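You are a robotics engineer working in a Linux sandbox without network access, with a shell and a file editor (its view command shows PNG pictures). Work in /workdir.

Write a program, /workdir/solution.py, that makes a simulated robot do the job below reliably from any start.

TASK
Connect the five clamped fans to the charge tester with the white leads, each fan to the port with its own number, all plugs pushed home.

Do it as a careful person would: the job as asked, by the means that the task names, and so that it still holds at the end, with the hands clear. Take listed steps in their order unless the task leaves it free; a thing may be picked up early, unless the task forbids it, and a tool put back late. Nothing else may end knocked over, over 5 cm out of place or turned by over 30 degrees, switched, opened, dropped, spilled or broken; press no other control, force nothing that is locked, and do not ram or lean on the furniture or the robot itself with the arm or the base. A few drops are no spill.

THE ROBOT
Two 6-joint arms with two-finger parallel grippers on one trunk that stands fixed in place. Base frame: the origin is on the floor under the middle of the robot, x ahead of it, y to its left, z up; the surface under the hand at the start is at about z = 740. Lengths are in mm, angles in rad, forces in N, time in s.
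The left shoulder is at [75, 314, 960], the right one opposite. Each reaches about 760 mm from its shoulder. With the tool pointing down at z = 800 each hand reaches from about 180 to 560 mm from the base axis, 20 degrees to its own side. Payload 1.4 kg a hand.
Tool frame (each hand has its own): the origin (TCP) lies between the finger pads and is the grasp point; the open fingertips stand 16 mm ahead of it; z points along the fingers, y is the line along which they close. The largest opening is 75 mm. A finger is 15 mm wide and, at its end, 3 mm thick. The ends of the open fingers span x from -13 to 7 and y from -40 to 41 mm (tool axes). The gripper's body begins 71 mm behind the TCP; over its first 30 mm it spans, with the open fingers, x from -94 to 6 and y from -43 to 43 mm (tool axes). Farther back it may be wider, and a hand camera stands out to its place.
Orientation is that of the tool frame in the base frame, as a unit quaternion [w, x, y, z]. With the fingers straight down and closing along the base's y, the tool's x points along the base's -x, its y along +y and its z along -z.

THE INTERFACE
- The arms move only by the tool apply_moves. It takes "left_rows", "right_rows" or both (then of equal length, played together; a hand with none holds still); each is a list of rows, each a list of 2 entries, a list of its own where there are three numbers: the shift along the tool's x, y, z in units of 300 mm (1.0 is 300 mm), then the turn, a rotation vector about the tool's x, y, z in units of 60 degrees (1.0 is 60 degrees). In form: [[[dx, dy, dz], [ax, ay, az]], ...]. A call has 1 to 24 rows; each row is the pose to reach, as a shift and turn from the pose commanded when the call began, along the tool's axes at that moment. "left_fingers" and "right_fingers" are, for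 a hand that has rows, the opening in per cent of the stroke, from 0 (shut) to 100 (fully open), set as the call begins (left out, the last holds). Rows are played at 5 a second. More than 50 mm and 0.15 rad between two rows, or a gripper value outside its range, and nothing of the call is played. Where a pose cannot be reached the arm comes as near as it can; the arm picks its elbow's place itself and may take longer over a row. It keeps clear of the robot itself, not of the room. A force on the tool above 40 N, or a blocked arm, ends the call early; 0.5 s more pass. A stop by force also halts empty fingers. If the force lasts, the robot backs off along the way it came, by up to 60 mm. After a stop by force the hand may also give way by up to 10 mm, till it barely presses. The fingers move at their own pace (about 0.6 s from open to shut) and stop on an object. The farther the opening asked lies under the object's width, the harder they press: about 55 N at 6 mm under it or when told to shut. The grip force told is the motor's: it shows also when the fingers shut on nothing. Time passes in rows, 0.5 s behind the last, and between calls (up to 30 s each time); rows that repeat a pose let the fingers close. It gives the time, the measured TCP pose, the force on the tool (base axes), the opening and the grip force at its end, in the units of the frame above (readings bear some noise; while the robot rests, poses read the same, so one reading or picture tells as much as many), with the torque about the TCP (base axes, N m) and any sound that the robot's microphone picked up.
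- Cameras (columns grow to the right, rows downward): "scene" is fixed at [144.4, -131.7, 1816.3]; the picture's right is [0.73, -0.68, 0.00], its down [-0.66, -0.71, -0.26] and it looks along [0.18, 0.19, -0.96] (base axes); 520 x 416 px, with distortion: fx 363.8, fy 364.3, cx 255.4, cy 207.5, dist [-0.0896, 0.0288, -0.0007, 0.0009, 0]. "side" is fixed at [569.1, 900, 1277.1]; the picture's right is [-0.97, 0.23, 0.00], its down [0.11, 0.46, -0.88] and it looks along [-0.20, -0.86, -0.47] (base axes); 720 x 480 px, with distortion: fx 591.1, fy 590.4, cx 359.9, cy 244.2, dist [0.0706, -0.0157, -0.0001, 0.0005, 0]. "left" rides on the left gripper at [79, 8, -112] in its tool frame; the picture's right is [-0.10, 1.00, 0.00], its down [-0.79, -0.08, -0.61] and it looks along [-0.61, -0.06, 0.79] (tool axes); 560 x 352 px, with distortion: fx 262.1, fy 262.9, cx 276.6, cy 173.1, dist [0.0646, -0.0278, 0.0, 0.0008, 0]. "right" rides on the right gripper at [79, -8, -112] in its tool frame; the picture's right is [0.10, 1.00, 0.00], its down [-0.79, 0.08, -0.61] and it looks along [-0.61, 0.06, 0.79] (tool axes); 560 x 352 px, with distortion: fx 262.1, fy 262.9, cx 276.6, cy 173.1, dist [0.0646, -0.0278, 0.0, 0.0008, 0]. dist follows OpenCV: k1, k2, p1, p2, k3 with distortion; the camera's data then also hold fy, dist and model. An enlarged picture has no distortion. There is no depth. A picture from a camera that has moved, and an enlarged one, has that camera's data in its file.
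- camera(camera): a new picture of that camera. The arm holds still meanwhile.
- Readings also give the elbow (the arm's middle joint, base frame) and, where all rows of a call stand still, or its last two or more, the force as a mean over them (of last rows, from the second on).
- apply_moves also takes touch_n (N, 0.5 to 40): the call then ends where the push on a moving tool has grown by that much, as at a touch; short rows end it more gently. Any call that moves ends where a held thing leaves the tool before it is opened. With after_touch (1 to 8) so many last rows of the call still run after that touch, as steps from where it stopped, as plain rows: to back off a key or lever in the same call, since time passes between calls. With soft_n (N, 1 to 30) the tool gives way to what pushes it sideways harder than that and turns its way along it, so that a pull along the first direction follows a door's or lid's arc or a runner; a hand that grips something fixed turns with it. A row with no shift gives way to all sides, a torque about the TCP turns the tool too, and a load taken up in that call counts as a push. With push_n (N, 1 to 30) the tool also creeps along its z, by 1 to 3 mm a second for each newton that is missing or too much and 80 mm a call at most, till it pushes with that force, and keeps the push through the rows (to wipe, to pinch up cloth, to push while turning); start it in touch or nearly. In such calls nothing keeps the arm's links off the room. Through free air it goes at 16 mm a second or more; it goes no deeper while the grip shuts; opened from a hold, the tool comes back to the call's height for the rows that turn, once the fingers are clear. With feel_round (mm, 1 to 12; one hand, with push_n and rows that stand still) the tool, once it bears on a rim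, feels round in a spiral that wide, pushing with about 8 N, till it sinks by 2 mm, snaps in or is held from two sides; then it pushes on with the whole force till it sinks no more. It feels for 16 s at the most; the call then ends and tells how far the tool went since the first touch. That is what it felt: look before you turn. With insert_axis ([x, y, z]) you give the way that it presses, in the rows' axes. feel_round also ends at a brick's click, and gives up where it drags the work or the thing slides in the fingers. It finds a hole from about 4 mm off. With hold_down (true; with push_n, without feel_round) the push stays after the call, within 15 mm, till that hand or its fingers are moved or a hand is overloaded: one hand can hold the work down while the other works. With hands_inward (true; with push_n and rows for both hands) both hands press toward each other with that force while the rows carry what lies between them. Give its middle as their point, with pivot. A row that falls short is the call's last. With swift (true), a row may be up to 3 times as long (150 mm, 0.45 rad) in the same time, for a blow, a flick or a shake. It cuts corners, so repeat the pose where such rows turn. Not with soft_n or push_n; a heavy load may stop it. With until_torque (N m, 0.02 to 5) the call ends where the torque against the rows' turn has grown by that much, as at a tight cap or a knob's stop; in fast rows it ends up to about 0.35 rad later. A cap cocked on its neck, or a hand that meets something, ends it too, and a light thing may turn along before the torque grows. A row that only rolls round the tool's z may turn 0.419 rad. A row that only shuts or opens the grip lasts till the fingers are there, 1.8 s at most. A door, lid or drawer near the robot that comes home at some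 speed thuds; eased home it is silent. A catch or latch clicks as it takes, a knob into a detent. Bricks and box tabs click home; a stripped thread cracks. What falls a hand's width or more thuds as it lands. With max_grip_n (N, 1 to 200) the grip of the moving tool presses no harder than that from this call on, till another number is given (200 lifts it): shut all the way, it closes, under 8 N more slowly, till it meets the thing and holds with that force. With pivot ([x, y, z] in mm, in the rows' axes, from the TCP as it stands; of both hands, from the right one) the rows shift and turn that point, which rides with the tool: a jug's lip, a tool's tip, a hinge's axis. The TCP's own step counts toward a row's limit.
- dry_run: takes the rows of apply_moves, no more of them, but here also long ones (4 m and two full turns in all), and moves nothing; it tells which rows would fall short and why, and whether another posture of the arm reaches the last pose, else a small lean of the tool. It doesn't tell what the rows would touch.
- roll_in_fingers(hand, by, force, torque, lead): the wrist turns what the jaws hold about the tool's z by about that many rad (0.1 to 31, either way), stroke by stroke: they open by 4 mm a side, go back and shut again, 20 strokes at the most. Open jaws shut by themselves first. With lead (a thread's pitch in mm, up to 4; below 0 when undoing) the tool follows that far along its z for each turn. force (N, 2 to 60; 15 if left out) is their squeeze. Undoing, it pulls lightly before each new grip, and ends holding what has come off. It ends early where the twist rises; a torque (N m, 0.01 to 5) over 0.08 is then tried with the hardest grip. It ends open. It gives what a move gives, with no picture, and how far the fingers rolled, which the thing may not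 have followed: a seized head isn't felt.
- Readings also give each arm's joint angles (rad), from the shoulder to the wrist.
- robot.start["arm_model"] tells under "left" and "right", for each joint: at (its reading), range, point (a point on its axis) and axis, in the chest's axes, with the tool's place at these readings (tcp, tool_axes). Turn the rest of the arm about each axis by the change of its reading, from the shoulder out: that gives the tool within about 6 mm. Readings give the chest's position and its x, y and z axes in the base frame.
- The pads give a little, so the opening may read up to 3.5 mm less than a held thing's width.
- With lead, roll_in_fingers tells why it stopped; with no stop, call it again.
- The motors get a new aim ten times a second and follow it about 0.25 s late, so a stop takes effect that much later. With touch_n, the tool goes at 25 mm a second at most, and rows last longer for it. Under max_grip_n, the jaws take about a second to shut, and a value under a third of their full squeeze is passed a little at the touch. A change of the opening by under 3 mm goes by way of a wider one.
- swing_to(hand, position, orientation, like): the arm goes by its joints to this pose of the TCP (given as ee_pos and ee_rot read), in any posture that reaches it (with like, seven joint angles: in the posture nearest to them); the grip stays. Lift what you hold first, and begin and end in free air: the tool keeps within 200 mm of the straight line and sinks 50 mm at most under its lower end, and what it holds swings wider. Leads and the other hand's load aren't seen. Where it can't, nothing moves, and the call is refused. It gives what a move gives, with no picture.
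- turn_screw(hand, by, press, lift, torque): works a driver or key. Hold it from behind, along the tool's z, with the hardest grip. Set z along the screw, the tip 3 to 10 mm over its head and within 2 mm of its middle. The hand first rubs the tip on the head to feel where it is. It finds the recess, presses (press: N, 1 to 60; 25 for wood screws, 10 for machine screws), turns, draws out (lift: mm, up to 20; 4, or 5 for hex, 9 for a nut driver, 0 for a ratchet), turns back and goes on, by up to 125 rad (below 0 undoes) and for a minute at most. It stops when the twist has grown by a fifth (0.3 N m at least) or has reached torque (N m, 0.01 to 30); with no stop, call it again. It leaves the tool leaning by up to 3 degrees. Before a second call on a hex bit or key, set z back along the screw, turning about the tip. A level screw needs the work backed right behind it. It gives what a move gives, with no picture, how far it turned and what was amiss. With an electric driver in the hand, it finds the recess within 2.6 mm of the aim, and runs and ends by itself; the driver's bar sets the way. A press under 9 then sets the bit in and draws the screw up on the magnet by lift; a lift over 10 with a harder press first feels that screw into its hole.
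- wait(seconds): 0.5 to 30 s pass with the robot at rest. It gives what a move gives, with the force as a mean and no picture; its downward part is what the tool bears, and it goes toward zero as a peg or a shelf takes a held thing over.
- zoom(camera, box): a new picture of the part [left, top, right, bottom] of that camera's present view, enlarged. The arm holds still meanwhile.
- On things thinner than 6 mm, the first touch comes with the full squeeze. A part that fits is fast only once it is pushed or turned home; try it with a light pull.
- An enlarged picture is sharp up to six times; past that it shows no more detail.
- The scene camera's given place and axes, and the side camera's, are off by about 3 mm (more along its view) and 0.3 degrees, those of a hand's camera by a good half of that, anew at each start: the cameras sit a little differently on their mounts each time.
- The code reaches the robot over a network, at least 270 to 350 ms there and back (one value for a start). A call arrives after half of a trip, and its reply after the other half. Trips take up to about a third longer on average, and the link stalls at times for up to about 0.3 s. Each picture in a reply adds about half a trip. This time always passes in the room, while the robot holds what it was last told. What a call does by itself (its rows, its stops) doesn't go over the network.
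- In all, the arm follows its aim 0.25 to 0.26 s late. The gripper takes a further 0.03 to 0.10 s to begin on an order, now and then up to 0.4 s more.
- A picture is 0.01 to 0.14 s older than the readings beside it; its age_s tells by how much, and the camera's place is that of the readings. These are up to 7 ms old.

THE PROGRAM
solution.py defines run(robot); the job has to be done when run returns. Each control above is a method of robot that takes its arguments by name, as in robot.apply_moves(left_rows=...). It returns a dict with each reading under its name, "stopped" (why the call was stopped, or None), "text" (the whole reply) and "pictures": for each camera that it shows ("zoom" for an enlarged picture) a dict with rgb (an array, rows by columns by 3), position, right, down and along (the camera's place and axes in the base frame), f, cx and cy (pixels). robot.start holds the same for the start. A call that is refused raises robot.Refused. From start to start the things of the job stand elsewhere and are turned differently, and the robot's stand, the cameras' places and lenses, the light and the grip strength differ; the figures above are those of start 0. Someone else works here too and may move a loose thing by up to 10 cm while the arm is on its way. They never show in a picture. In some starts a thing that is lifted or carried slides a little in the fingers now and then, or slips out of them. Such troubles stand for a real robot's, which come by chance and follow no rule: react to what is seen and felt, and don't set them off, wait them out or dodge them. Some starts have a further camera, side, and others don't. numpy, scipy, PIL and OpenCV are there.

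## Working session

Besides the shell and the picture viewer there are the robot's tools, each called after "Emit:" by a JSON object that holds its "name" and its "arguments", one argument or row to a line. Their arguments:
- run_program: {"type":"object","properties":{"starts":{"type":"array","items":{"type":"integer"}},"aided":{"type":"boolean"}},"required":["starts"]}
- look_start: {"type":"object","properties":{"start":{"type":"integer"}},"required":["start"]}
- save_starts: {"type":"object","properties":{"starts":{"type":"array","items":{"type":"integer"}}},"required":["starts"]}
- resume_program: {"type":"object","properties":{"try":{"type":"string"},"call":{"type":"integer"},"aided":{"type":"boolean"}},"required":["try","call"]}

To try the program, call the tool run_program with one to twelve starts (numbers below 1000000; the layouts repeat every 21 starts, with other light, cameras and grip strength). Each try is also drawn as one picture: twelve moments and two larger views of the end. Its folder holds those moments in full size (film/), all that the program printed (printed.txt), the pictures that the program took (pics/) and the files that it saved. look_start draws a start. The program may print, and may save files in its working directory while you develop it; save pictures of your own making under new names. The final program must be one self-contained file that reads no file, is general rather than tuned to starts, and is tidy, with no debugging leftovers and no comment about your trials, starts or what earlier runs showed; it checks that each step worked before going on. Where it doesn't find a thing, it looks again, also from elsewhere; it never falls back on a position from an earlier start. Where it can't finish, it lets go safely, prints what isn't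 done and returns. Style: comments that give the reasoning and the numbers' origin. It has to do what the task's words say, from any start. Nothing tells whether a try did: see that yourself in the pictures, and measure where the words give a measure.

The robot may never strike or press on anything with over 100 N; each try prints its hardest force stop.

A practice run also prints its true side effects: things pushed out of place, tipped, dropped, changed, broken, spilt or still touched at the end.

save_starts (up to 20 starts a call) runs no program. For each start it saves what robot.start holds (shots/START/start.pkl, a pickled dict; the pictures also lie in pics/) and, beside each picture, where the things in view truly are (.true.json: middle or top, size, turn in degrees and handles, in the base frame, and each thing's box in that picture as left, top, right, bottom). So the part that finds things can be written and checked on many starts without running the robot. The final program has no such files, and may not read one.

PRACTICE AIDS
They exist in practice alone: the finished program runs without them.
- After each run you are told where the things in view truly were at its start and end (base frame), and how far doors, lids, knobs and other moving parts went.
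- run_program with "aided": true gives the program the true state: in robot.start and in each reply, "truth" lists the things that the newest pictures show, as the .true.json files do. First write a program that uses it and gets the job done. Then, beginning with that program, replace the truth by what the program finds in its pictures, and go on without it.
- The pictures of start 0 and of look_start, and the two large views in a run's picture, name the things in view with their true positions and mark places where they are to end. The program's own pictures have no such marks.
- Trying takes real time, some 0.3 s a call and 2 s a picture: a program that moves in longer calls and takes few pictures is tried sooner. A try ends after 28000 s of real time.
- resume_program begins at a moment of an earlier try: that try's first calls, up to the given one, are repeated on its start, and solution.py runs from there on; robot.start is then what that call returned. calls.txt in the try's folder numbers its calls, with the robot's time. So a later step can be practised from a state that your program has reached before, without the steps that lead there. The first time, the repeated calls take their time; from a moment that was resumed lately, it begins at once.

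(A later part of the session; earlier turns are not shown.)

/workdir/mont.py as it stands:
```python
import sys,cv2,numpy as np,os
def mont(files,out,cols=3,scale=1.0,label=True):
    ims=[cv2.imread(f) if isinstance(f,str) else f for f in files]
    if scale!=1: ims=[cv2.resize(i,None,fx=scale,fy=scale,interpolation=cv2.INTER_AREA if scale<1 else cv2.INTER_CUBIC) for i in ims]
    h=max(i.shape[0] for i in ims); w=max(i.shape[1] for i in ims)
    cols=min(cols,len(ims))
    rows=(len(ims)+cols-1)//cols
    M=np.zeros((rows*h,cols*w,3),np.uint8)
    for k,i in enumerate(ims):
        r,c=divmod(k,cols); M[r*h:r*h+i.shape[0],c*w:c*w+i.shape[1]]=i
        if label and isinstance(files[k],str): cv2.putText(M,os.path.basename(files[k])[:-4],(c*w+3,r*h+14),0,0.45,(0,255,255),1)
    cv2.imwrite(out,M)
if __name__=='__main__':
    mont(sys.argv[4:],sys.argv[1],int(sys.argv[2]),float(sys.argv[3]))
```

```bash
cd /workdir && sed -n 1230,1658p solution.py
```

```text
    def plan_grasp(self, plug, tilts):
        """The best arguments of grasp_pose for a plug on the table, with one of these tilts (best first) if possible.

        Costs are counted in places down that list. Any other grasp is far dearer, as it only serves to move the lead.
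        """
        hand, view, options = self.hand, self.overhead, []
        white = whiteness(view, 25 * view.scale(plug.middle))
        cv2.fillConvexPoly(white, cv2.convexHull(np.int32(view.pixel(apply(plug.P, plug.shape.body * 1.4)))), 0)
        ranked = [*enumerate(tilts), *enumerate((34, 26, 18, 10, 2, 42, 50, -6), 25)]
        gaps = (16, 0), (11, 0), (7, 0), (20, 18), (20, -18), (24, 32), (24, -32)  # spare opening, and twist
        for backward, (rank, tilt), (gap, twist), lean in itertools.product((False, True), ranked, gaps, (1, 0.5, 0)):
            opening = plug.shape.width + gap
            T, lift = grasp_pose(plug, backward, tilt, lean, opening, twist)
            room = self.room(T, opening)
            if room > 1:
                blind = out_of_sight(apply(T, hand.mount[:3, 3]), apply(plug.P, plug.shape.body)).mean()
                swept = [[x, y * (opening / 2 + 4), HEEL[2]] for x in (0, HEEL[0]) for y in np.linspace(-1, 1, 30)]
                cable_between = sample(white, view.pixel(apply(T, swept))[None]).max()
                cost = (100 * backward + rank + 3 * (1 - lean) + 3 * max(0, lift - 3) - opening / 6 + abs(twist) / 2.2
                        + 2 * blind + max(0, 5 - room) + 2.5 * cable_between + self.crowding(T, opening) / 4)
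                options.append((cost, T, (backward, tilt, lean, opening, twist)))
        least, best = np.inf, None
        for cost, T, grasp in sorted(options, key=lambda option: option[0]):
            if cost < least and hand.reaches(T):
                q, miss = hand.joints_for(shifted(T, 12 * UP))
                cost += 25 * max(0, 0.85 - q[2])  # a nearly straight arm is placed less exactly
                if miss < 1 and cost < least:
                    least, best = cost, grasp
        if not best:
            raise Trouble(f'the fingers cannot get at the {plug.shape.name} plug')
        return best

    def take(self, plug, tilts):
        """Grip a plug on the table. Tells whether it is held as a mouth needs it: by its sides, pointing ahead."""
        hand, shape, bias = self.hand, plug.shape, np.zeros(3)
        # Under the slack of a finished lead the fingers come in from the right, so as not to press that down.
        looped = -20 < plug.middle[0] < 140 and any(-125 < plug.middle[1] - channel(n) < -20
                                                    for n in self.in_fan & self.in_port)
        for height in (30, 11):  # the second height just keeps the tips over the plug
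            grasp = self.plan_grasp(plug, tilts)
            T, opening = shifted(grasp_pose(plug, *grasp)[0], height * UP), grasp[3]
            way = [shifted(T, [0, -35, 0])] + [T] * (height < 30) if looped else [T]
            if height == 30 or norm(to_step(inv(hand.T) @ T)[3:]) > 0.2:
                hand.travel(shifted(way[0], max(0, 45 - T[2, 3]) * UP), height=50, fingers=opening, rest=1)
            short = hand.go(*way, step=12, fingers=opening)
            if norm([*short[:2], min(short[2], 0)]) > 10:  # more than friction accounts for
                raise Trouble('something is in the way of the hand')
            plug = self.follow(plug, 4)
            if not plug:
                raise Trouble(f'the {shape.name} plug is no longer under the hand')
        # Sticking joints ignore small corrections, so each one comes down afresh, aimed off by half the last miss.
        for attempt in range(5):
            T = shifted(grasp_pose(plug, *grasp)[0], -bias)
            hand.go(shifted(T, np.clip(hand.T[2, 3] - T[2, 3] + 5 * bool(attempt), 7, 14) * UP), T, step=6)
            plug = self.follow(plug, 3) or plug
            miss = apply(hand.T, PAD) - apply(grasp_pose(plug, *grasp)[0], PAD)
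            along = miss @ plug.P[:3, 0]
            if abs(along) < 1.8 + 0.4 * attempt and abs(miss[2]) < 1.4 + 0.6 * attempt and norm(miss) < 6:
                break
            bias = np.clip(bias + 0.5 * miss, -4, 4)
        else:
            raise Trouble(f'the fingers do not get down beside the {shape.name} plug')
        G = inv(hand.T) @ plug.P
        hand.grip(0)
        on_edge = hand.width < shape.thick + 0.4
        if not -2.6 < hand.width - (shape.thick if on_edge else shape.width) < 0.4:  # the pads give by 1 to 2 mm
            raise Trouble(f'the fingers stopped at {hand.width:.1f} mm, which is not a {shape.name} plug')
        # The jaws have centred the plug and laid it flat against their pads.
        hand.held = Plug(shape, pose(G[:3, 3] * [1, 0, 1], lying(0, grip_angle(G) - 180, 90 * on_edge)))
        return not grasp[0] and not on_edge

    def regrip(self, plug, T):
        """Grip a plug that sits in its mouth, with the tool at T."""
        hand = self.hand
        hand.travel(shifted(T, [-15, 0, 40]), fingers=plug.shape.width + 14)
        hand.learn(hand.look(), self.landmarks(), least=20)
        hand.go(shifted(T, 20 * UP), T, step=8)
        hand.grip(0)
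        hand.held = Plug(plug.shape, inv(T) @ plug.P)
        check_hold(hand)

    def regrip_at_fan(self, n):
        self.use(self.hand_for(n))
        plug = seated(SMALL, shifted(socket(n), [-self.proud.pop(n, 0), 0, 0]))
        tilts = fan_tilts(self.hand, n) or [49]
        self.regrip(plug, grasp_pose(plug, False, tilts[0], 0, 26)[0])

    # Carrying

    def hoist(self):
        """Lift the held lead till it hangs free, turning the hand level so that the cable drops past the camera.

        If the hand falls behind, the lead is caught: it is lowered again, and the answer is False.
        """
        hand, low = self.hand, self.hand.T
        x = max(low[0, 3], self.base[0, 3] + 430)  # nearer than this, the level arm would meet the robot's trunk
        stages = (130, 50), (200, 63), (260, 75), (320, 86), (HANG, 88), (425, 88), (CARRY, 88)
        for T in [shifted(low, 70 * UP)] + [pose([x, low[1, 3], z], attitude(0, tilt)) for z, tilt in stages]:
            short = hand.go(T, step=25)
            check_hold(hand)
            # 15 mm is a pull of 2 N. On the way up it may be 6 N, which draws a lead from under a finished one.
            if short[2] > (55 if self.in_port and 130 < T[2, 3] < HANG else 15):
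                hand.go(shifted(low, 40 * UP), step=20)
                return False
        return True

    def bay(self, n):
        """The y at which a lead is laid for fan n. A hand that only fetches it for the other goes as far as it can."""
        hand, y = self.hand, channel(n)
        if hand is not self.hand_for(n):
            while abs(y) < 300 and not hand.reaches(placed(PAD, attitude(0, 30), [105, y, TABLE + 5])):
                y += 10 * hand.side
        return y

    def lay(self, n):
        """Lower the hanging lead into the gap, so that it folds back into its U with the wide plug on the left."""
        hand, G = self.hand, self.hand.held.P
        repeats = self.steps[n].count(self.lay_again)  # laid the same way again, it would fall the same way again
        x, y = np.array([135, self.bay(n)]) + [(0, 0), (10, 14), (-6, -12), (14, -4)][repeats % 4]
        under = y + 55 * (hand.held.shape is SMALL)
        # A plug that is held by its faces is rolled by 0.9 rad toward lying flat.
        roll = turn(0.9 * hand.side * np.sign(G[0, 0]) * abs(G[1, 2]) * G[:3, 0])
        high, middle, low = (attitude(0, tilt) @ roll for tilt in (88, 83, 53))
        top = next((z for z in range(CARRY, HANG, -15) if hand.reaches(pose([x, under, z], high))), HANG + 5)
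        across = [x, hand.T[1, 3], CARRY], [x, under, top], [x, under, HANG]
        hand.go(*[pose(point, high) for point in across], step=30, rest=6)  # the rest lets its swing die down
        check_hold(hand)
        hand.go(pose([x, under, 275], middle), pose([x - 23, y + 25, 170], low), step=18, rest=0)
        self.landing[n] = np.array([x - 34, under - 4, TABLE])  # the free end hangs that far behind the fingers

    def bring_over(self, n):
        low = self.hand.T
        if self.hoist():
            self.lay(n)
        elif n == 5 and self.hand.held.shape is SMALL:
            # With no lead finished yet, it is the power cord that holds it, and that is beside fan 5 anyway.
            self.landing[n] = np.mean(CORD, axis=0)
        else:
            self.hand.go(shifted(low, 3 * UP), step=12)
            self.hand.held = None
            raise Trouble('the lead is caught')

    def resting_pose(self, spot):
        """A pose of the tool from which the held plug settles flat on this spot, pointing ahead if possible."""
        hand, options = self.hand, []
        rolls = 0, 40, -40, 55, -55, 125, -125, 140, -140, 180
        for heading, dip, roll in itertools.product(range(-90, 91, 15), (0, 15, 30, 50, 70, 85, -15), rolls):
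            plug = Plug(hand.held.shape, pose([*spot, 0], lying(heading, dip, roll)))
            T = shifted(plug.P, (TABLE + 2 - plug.lowest) * UP) @ inv(hand.held.P)
            lift = max(0, TABLE + 2 - apply(T, hand_points(28))[:, 2].min())
            if lift < 8 and T[2, 2] < -0.6 and self.room(T, 28) > 5:
                cost = (abs(heading) + abs(dip) + 3 * lift + abs((roll + 90) % 180 - 90) / 2
                        + 40 * abs(T[2, 1] - hand.T[2, 1]) + 4 * self.crowding(T, 28))
                options.append((cost, shifted(T, lift * UP)))
        return next((T for _, T in sorted(options, key=lambda option: option[0]) if hand.reaches(T)), None)

    def put_down(self, n):
        """Lay the held plug in the middle of the gap, where it can be taken again with a better grip."""
        hand, y = self.hand, self.bay(n) + 47 * (self.hand.held.shape is WIDE)
        x = (105, 120, 95)[len(self.steps[n]) // 2 % 3]
        for spot in [(x, y)] + [(105, y + hand.side * 20 * k) for k in range(8)]:
            T = self.resting_pose(spot)
            if T is not None:
                # Keep low while the other end is in its fan, or the cable would pull on that.
                hand.travel(T, height=60 if n in self.in_fan else 110, step=18, max_grip_n=200)
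                self.landing[n] = np.array([*spot, TABLE])
                self.awkward = [middle for middle in self.awkward if norm(middle[:2] - spot) > 80]
                break
        release(hand)

    # Plugging in

    def push_home(self, mouth, sight):
        """Line the held plug up by a picture sight mm high and push it in. Tells if it snapped, else backs off."""
        hand, shape = self.hand, self.hand.held.shape
        way, bias = mouth[:3, 0], np.zeros(3)
        for slant in (0, 2, 4, 6, 8):  # a few degrees are taken up by the plug's swivel in the fingers
            aim = mouth @ pose(R=lying(0, -slant))
            if all(hand.reaches(tool_for(hand, aim, depth)) for depth in (-3, shape.nose)):
                break
        else:
            raise Trouble('the arm cannot line the plug up')

        def tip():
            return apply(inv(mouth) @ hand.T @ hand.held.P, shape.tip)

        for attempt in range(4):
            hand.go(*[shifted(tool_for(hand, aim, depth), -bias) for depth in (-10, -2.5)], step=4)
            hand.learn(hand.look(mouth[:3, 3], sight), self.landmarks(), free=False, least=20)
            miss = tip() * [0, 1, 1]
            if norm(miss) < 1.8 + 0.3 * attempt:
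                break
            bias += 0.4 * mouth[:3, :3] @ miss
        hand.go(shifted(tool_for(hand, aim, 1.5), -bias), step=2, way=way, push=[1])
        # The first light pushes let the mouth guide the tip. A plug snaps in at 9 to 14 N. The wide one may do so 2 mm
        # short of home, so it gets one harder push after that.
        enough = None
        for push in [[3], [4, 6], *map(shove, (9, 13, 16, 19, 22))]:
            force = max(push)
            centring = mouth[:3, 1:3] @ np.clip(tip()[1:], -4, 4) * (0.4 / force if force < 9 else 0)  # 0.4 N per mm
            with suppress(Stopped):
                hand.go(tool_for(hand, aim, max(tip()[0] + 2, 5)), step=2, way=way - centring, push=push)
            if 'snap' in hand.heard:
                enough = min(max(13, force) + 3 * (shape is WIDE), 22)
            if force == enough:
                return True
            check_hold(hand)
            beside, on_rim = norm(tip()[1:]) > 5 or tip()[0] > shape.nose + 7, force >= 9 and tip()[0] < 1.8
            if (beside or on_rim) and not enough:
                break
        hand.go(hand.T, rest=3)
        hand.go(shifted(hand.T, -16 * way), step=4)
        return False

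    def enter_fan(self, n):
        """Push the held small plug into fan n and let go. After a miss, aim a little differently."""
        hand, near = self.hand, tool_for(self.hand, socket(n), -25)
        hand.go(shifted(near, [0, 10, 40]), shifted(near, 20 * UP), step=18)
        hand.learn(hand.look(), self.landmarks(), least=30)
        for offset in ([0, 0, 0.2], [0, 0, 0.8], [0, 1.2, 0], [0, -1.2, 0], [0, 0, -1.2]):
            mouth = shifted(socket(n), offset)
            hand.go(tool_for(hand, mouth, -60), step=12)  # from here the plug is seen against the dark mat
            measure_hold(hand)
            hand.go(tool_for(hand, mouth, -14), step=12)
            if self.push_home(mouth, 110):
                self.in_fan.add(n)
                release(hand)
                return
        raise Trouble(f'the small plug does not go into fan {n}')

    def stand_up(self, n, goal):
        """Swivel the wide plug to a grip angle: hold it lightly, and bring its tip against the tester's side."""
        hand, G = self.hand, self.hand.held.P
        if n == 5:  # the tester's end is near enough even for a lead that runs under the power cord
            wall = pose([-5, TESTER[0][1], 0], lying(90))
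        else:       # its front, to the left of the port and so away from the finished leads
            wall = pose([TESTER[0][0], min(channel(n) + PITCH / 2, 155), 0])
        first, way = grip_angle(G), wall[:3, 0]

        def tip(angle):
            return apply(spun(G, angle - first), WIDE.tip)

        def against_wall(angle):
            """The tip is 7 to 10 mm down the wall, which keeps fingers and body clear of the tester's upper edge."""
            tilt = np.interp(angle, [45, 92], [-10, 4])
            depth = np.interp(angle - tilt, [35, 55, 80], [-8, -10, -7])
            return wall @ placed(tip(angle), attitude(0, tilt), [-2, 0, depth])

        hand.travel(shifted(against_wall(first), -8 * way), height=55)
        hand.learn(hand.look(), self.landmarks())
        hand.go(shifted(against_wall(first), -way), step=4, rest=0)
        hand.grip(0, squeeze=1, rows=5)
        angle, push = first, 1.4  # it takes 1.5 to 3.5 N, so the push grows for as long as the hand falls behind
        for _ in range(12):
            T = against_wall(min(angle + 15, goal + 2))
            hand.go(T, step=3, way=way, push=[push])
            check_hold(hand)
            while angle < 120 and apply(inv(wall) @ hand.T, tip(angle))[0] > -1:  # the tip cannot be in the wall
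                angle += 1
            if angle > goal - 3:
                break
            push = np.clip(push + 0.12 * (T[:3, 3] - hand.T[:3, 3]) @ way, 0.5, 5.5)
        hand.grip(0)
        hand.held = Plug(WIDE, spun(G, angle - first))
        hand.go(shifted(hand.T, -10 * way), wall @ placed(PAD, attitude(0, 0), [-42, 0, 28]), step=12)  # over the mat
        measure_hold(hand, sure=False)

    # The steps for one lead. Each ends with the hand empty, or raises Trouble.

    def fan_end(self, n):
        """Plug a loose lead into fan n. If it cannot be gripped fit for that where it lies, move it into the gap."""
        plug = self.find_loose(n)
        hand, tilts = self.hand, fan_tilts(self.hand, n)
        self.awkward.append(plug.middle)
        plug = self.inspect(plug, plug.shape)
        self.awkward[-1] = plug.middle
        square = self.take(plug, [tilt + np.degrees(np.arcsin(plug.P[2, 0])) for tilt in tilts])
        fit = square and plug.shape is SMALL and tilts and min(tilts) - 5 < grip_angle(hand.held.P) < 53
        self.bystanders = [p for p in self.bystanders if min(norm(p.middle - end) for end in plug.ends) > 20]
        if fit and n == 5 and at_cord(plug):
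            # A plug would jam in the cord's arch, so this lead is not lifted, only drawn ahead toward the fan.
            self.landing[n] = plug.ends[1]
            ahead = max(0, 130 - plug.middle[0])
            hand.go(*[shifted(hand.T, way) for way in ([0, 0, 7], [ahead, 0, 7], [ahead, 0, 40])], step=6)
        else:
            self.bring_over(n)
        if fit:
            self.enter_fan(n)
        else:
            self.put_down(n)

    def port_end(self, n):
        """Plug the other end of fan n's lead into port n."""
        self.use(self.hand_for(n))
        hand = self.hand
        square = self.take(self.find_wide(n), [28, 22, 34, 16, 10, 40])
        hand.go(shifted(hand.T, (55 if hand.T[0, 3] < 70 else 30) * UP), step=12)  # out from behind the tester
        check_hold(hand)
        if square:
            measure_hold(hand)
        if not square or apply(hand.held.P, CORNER)[2] > HEEL[2] - 1:  # slid that far, it would swivel off the pads
            self.put_down(n)
            return
        tilt = least_tilt(hand, n)
        for _ in range(6):
            if grip_angle(hand.held.P) < max(70, 86 + tilt):  # the plug points straight down at 90 plus the tilt
                self.stand_up(n, max(84, 93 + tilt))
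                continue
            hand.travel(tool_for(hand, port(n), -14), height=55)
            hand.learn(hand.look(), self.landmarks())
            if self.push_home(port(n), 90):
                self.in_port.add(n)
                self.unchecked.add(n)
                release(hand)
                return
            hand.travel(placed(PAD, attitude(0, 0), [25, channel(n) + PITCH / 2, 55]), height=55)  # over the mat
            measure_hold(hand, sure=False)
        raise Trouble(f'the wide plug does not go into port {n}')

    def seat_again(self, n):
        """Push a small plug home that has crept out."""
        self.unchecked.add(n)
        self.regrip_at_fan(n)
        with suppress(Stopped):
            self.hand.go(shifted(self.hand.T, [3, 0, 0]), step=2, way=socket(n)[:3, 0], push=[3, 5] + shove(16))
        release(self.hand)

    def lay_again(self, n):
        """The wide plug is lost or cannot be got at, but the small one's place is known: lay the lead anew by that."""
        self.regrip_at_fan(n)
        pull_out(self.hand)
        self.in_fan.remove(n)
        self.hand.go(tool_for(self.hand, shifted(socket(n), 10 * UP), -50), step=12)
        self.bring_over(n)
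        self.enter_fan(n)

    def start_over(self, n):
        """The small plug has come out of a finished lead: unplug the wide one too, which makes it a loose lead."""
        self.use(self.hand_for(n))
        plug = seated(WIDE, port(n))
        self.regrip(plug, placed(PAD, attitude(0, max(10, least_tilt(self.hand, n) + 2)), plug.middle))
        pull_out(self.hand)
        self.in_port.remove(n)
        self.bring_over(n)
        self.put_down(n)

    # The order of work

    def next_step(self, n):
        """What lead n needs next, or None if both its plugs are home."""
        if n not in self.in_fan:
            return self.start_over if n in self.in_port else self.fan_end
        if n in self.in_port:
            return self.seat_again if n in self.proud else None
        if n in self.proud or n not in self.landing or self.steps[n][-2:] == [self.port_end] * 2:
            return self.lay_again
        return self.port_end

    def recover(self, n):
        """Empty the hand after a failed step: lay the plug down if there is one, else just open and rise."""
        hand = self.hand
        for _ in range(3):
            with suppress(Trouble, self.robot.Refused):
                if hand.held and hand.width > 5:
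                    hand.go(hand.T, rest=3)
                    self.put_down(n)
                else:
                    release(hand)
                return
            hand.held = None

    def attempt(self, step, n):
        try:
            step(n)
        except Exception as why:  # whatever went wrong, the hand must not be left gripping or pushing
            self.reasons[n] = why
            self.recover(n)
            if step != self.examine and n in self.in_fan | self.in_port:
                self.unchecked.add(n)
        if self.left.pops or self.right.pops:  # some plug has unlatched, and the sound does not tell which
            self.left.pops = self.right.pops = 0
            self.unchecked |= self.in_fan | self.in_port

    def work(self):
        """Go on till a last look at all leads finds nothing that can still be done."""
        surveyed = False
        while True:
            for n in sorted(self.unchecked, reverse=self.hand is self.right):
                self.attempt(self.examine, n)
            self.unchecked = set()
            todo = [n for n, steps in self.steps.items() if self.next_step(n) and len(steps) < MOST_STEPS]
            if todo:
                n, surveyed = todo[0], False
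                step = self.next_step(n)
                self.steps[n].append(step)
                if len(self.steps[n]) % 7 == 0:  # so many failures may come from what the hand has learnt
                    self.hand_for(n).calibrated = False
                self.attempt(step, n)
            elif surveyed:
                return
            else:
                self.unchecked, surveyed = self.in_fan | self.in_port, True

    def withdraw(self):
        for _ in range(3):
            with suppress(Trouble, self.robot.Refused):
                self.park(self.hand)
                return
        print(f'The {self.hand.name} hand could not be moved clear.')

    def report(self):
        for n in sorted(self.steps):
            ends = [f'fan {n}'] * (n not in self.in_fan or n in self.proud) + [f'port {n}'] * (n not in self.in_port)
            if ends:
                print(f'Not done: no plug is home in {" or ".join(ends)} ({self.reasons.get(n, "no attempt held")}).')
        if not any(map(self.next_step, self.steps)):
            print('All five fans are connected to their ports.')


def run(robot):
    job = Job(robot)
    try:
        job.find_bench()
    except (Trouble, robot.Refused) as why:
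        print(f'Not done: no fan is connected ({why}).')
        return
    job.work()
    job.withdraw()
    job.report()
```

```bash
cd /workdir && cat show.py; ls runs/030_start244/pics | grep png | wc -l; ls runs/030_start244/pics | grep png | head -5; ls runs/030_start244/pics | grep png | tail -3; cat runs/030_start244/pics/$(ls runs/030_start244/pics | grep json | sed -n 30p) | head -c 900; echo; for s in 232 234 236 238 240 245 247 248 249 231 242 244; do echo $s $(grep -c swing_to runs/030_start$s/calls.txt) $(ls runs/030_start$s/pics | grep -c png); done
```

```text
# show.py RUNGLOB cols scale n1 n2 a-b ... : montage of logged pictures -> v/a.png
import sys,glob,pickle,cv2,numpy as np
from mont import mont
def getlog(pat):
    d=sorted(glob.glob(f'runs/{pat}'))[-1]; L,D=pickle.load(open(d+'/log.pkl','rb')); return {e['n']:e for e in L if e['kind']=='pic'},D
def cam(e): return {**e['cam'],'rgb':cv2.imdecode(e['cam']['rgb'],1)}
if __name__=='__main__':
    L,D=getlog(sys.argv[1]); ims=[]
    for a in sys.argv[4:]:
        r=[int(x) for x in a.split('-')]
        for n in range(r[0],r[-1]+1):
            if n not in L: continue
            im=cam(L[n])['rgb'][:,:,::-1]; 
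            if L[n]['h']: im=im[::-1,::-1]
            s=float(sys.argv[3])*560/im.shape[1]; im=cv2.resize(im,None,fx=s,fy=s,interpolation=cv2.INTER_AREA); cv2.putText(im,str(n),(3,14),0,0.5,(0,255,255)); ims.append(im)
    mont(ims,'v/a.png',int(sys.argv[2]))
271
000_left.png
000_right.png
000_scene.png
000_side.png
004_scene.png
732_right.png
733_zoom.png
734_zoom.png
{"position": [365.6, -172.8, 853.1], "right": [-0.0658, 0.9937, -0.0904], "down": [0.3358, 0.1073, 0.9359], "along": [0.9396, 0.0313, -0.3407], "f": 1083.9, "cx": 270.4, "cy": 292.1, "age_s": 0.015}
232 0 189
234 1 181
236 0 186
238 0 193
240 0 192
245 0 223
247 0 211
248 0 258
249 0 166
231 0 211
242 0 181
244 0 271
```

```bash
cd /workdir && cat > pm.py <<'E'
# pm.py RUN cols width a b [step]: montage of the run's own pictures numbered a..b -> v/a.png
import sys,glob,cv2,os
from mont import mont
d,cols,w,a,b=sys.argv[1],*map(int,sys.argv[2:6]); st=int(sys.argv[6]) if len(sys.argv)>6 else 1
fs=[f for f in sorted(glob.glob(f'runs/{d}/pics/*.png')) if a<=int(os.path.basename(f).split('_')[0])<=b][::st]
ims=[]
for f in fs:
    im=cv2.resize(cv2.imread(f)[::-1,::-1],(w,w*352//560),interpolation=cv2.INTER_AREA); cv2.putText(im,os.path.basename(f)[:5],(3,12),0,0.4,(0,255,255)); ims.append(im)
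mont(ims,'v/a.png',cols); print(len(ims))
E
python3 pm.py 030_start244 10 160 215 440; grep -B6 -A6 swing_to runs/030_start234/calls.txt
```

```text
88
150 310.1 s apply_moves
151 312.6 s apply_moves
152 312.9 s zoom
153 315.1 s apply_moves
154 317.1 s apply_moves
155 319.8 s apply_moves
156 320.9 s swing_to
157 324.7 s apply_moves
158 328.6 s apply_moves
159 330.2 s apply_moves
160 331.9 s apply_moves
161 334.6 s apply_moves
162 338.1 s apply_moves
```

View /workdir/v/a.png

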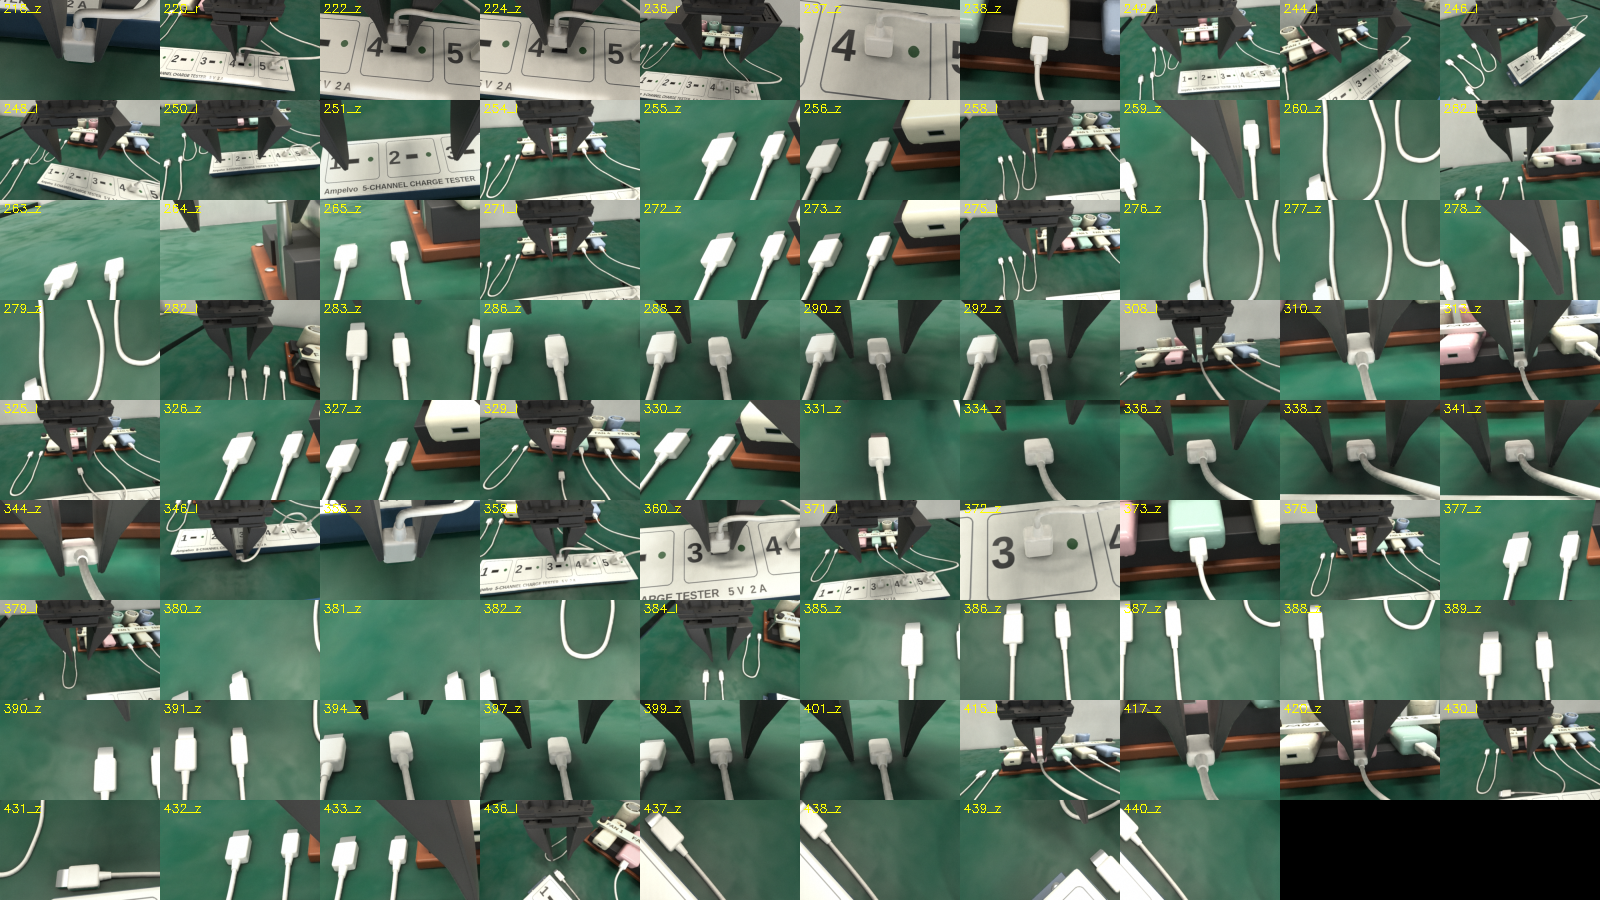

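```bash
cd /workdir && python3 pm.py 030_start244 10 160 440 700
```

```text
98
```

View /workdir/v/a.png

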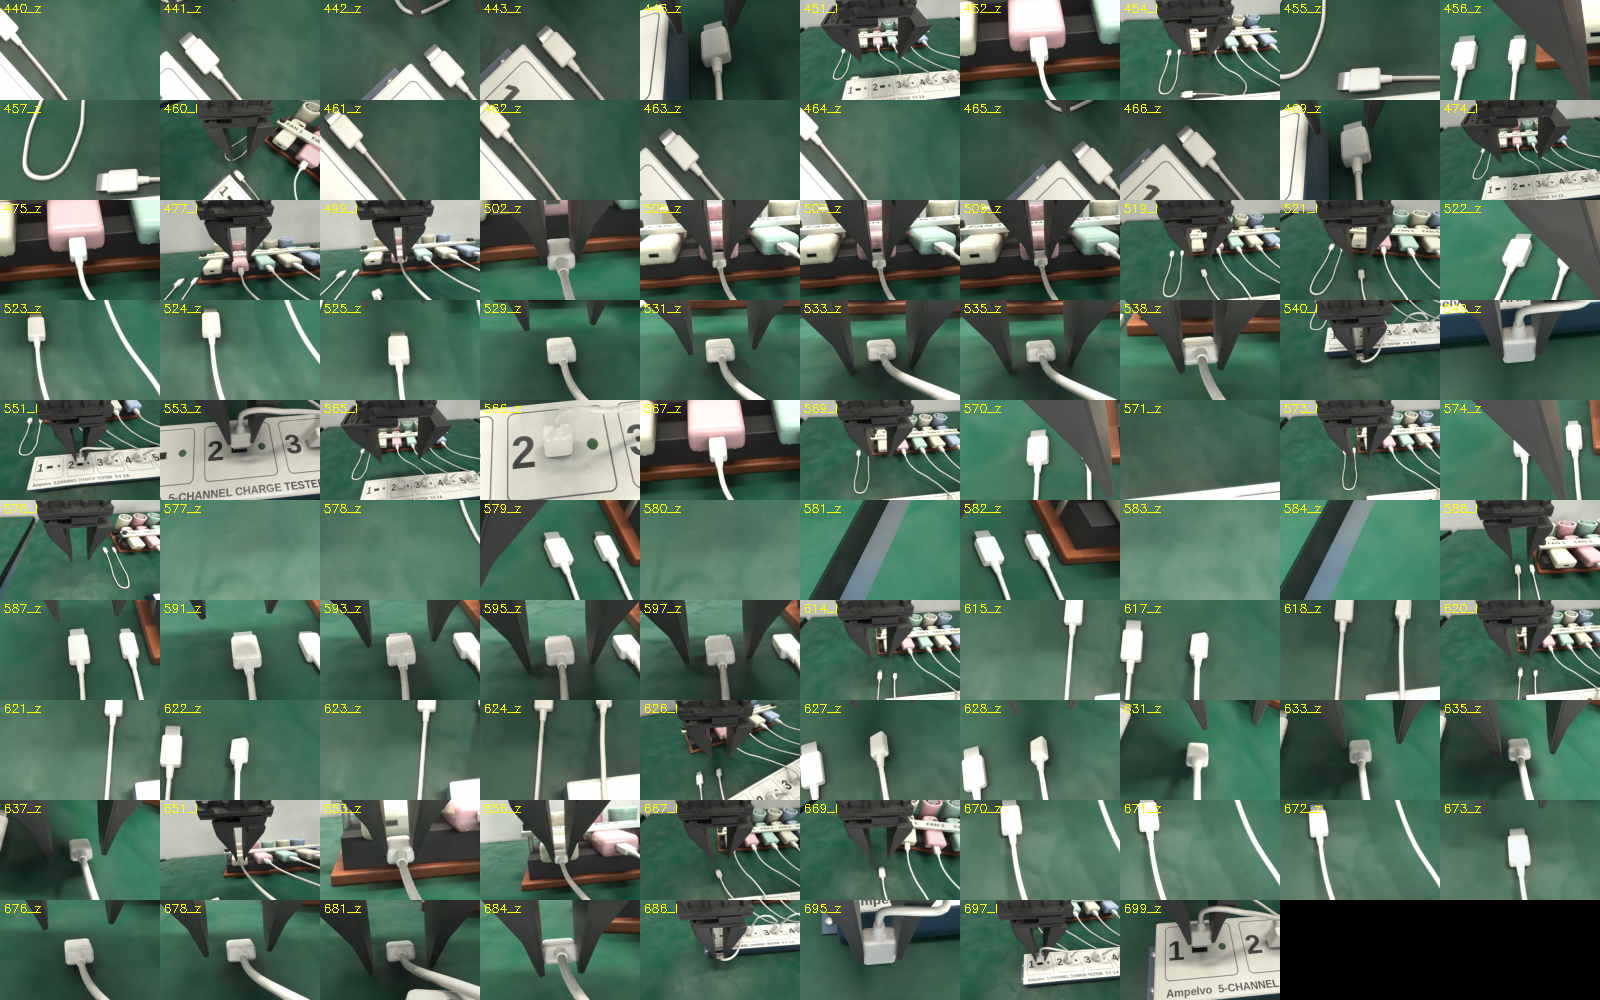

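```bash
cd /workdir && python3 pm.py 030_start234 6 260 150 200 && cp v/a.png v/b.png && python3 pm.py 030_start231 10 160 15 260; sed -n 138,172p runs/030_start234/calls.txt | tr '\n' ';'
```

```text
13
80
138 277.3 s apply_moves;139 279.9 s apply_moves;140 282.4 s apply_moves;141 284.9 s apply_moves;142 287.5 s apply_moves;143 293.1 s apply_moves;144 295.2 s apply_moves;145 299.8 s apply_moves;146 303.6 s apply_moves;147 304.0 s camera;148 306.9 s apply_moves;149 307.2 s zoom;150 310.1 s apply_moves;151 312.6 s apply_moves;152 312.9 s zoom;153 315.1 s apply_moves;154 317.1 s apply_moves;155 319.8 s apply_moves;156 320.9 s swing_to;157 324.7 s apply_moves;158 328.6 s apply_moves;159 330.2 s apply_moves;160 331.9 s apply_moves;161 334.6 s apply_moves;162 338.1 s apply_moves;163 338.4 s camera;164 339.9 s zoom;165 343.3 s apply_moves;166 343.7 s camera;167 345.5 s zoom;168 348.9 s apply_moves;169 351.1 s apply_moves;170 351.5 s zoom;171 354.5 s apply_moves;172 354.8 s zoom;
```

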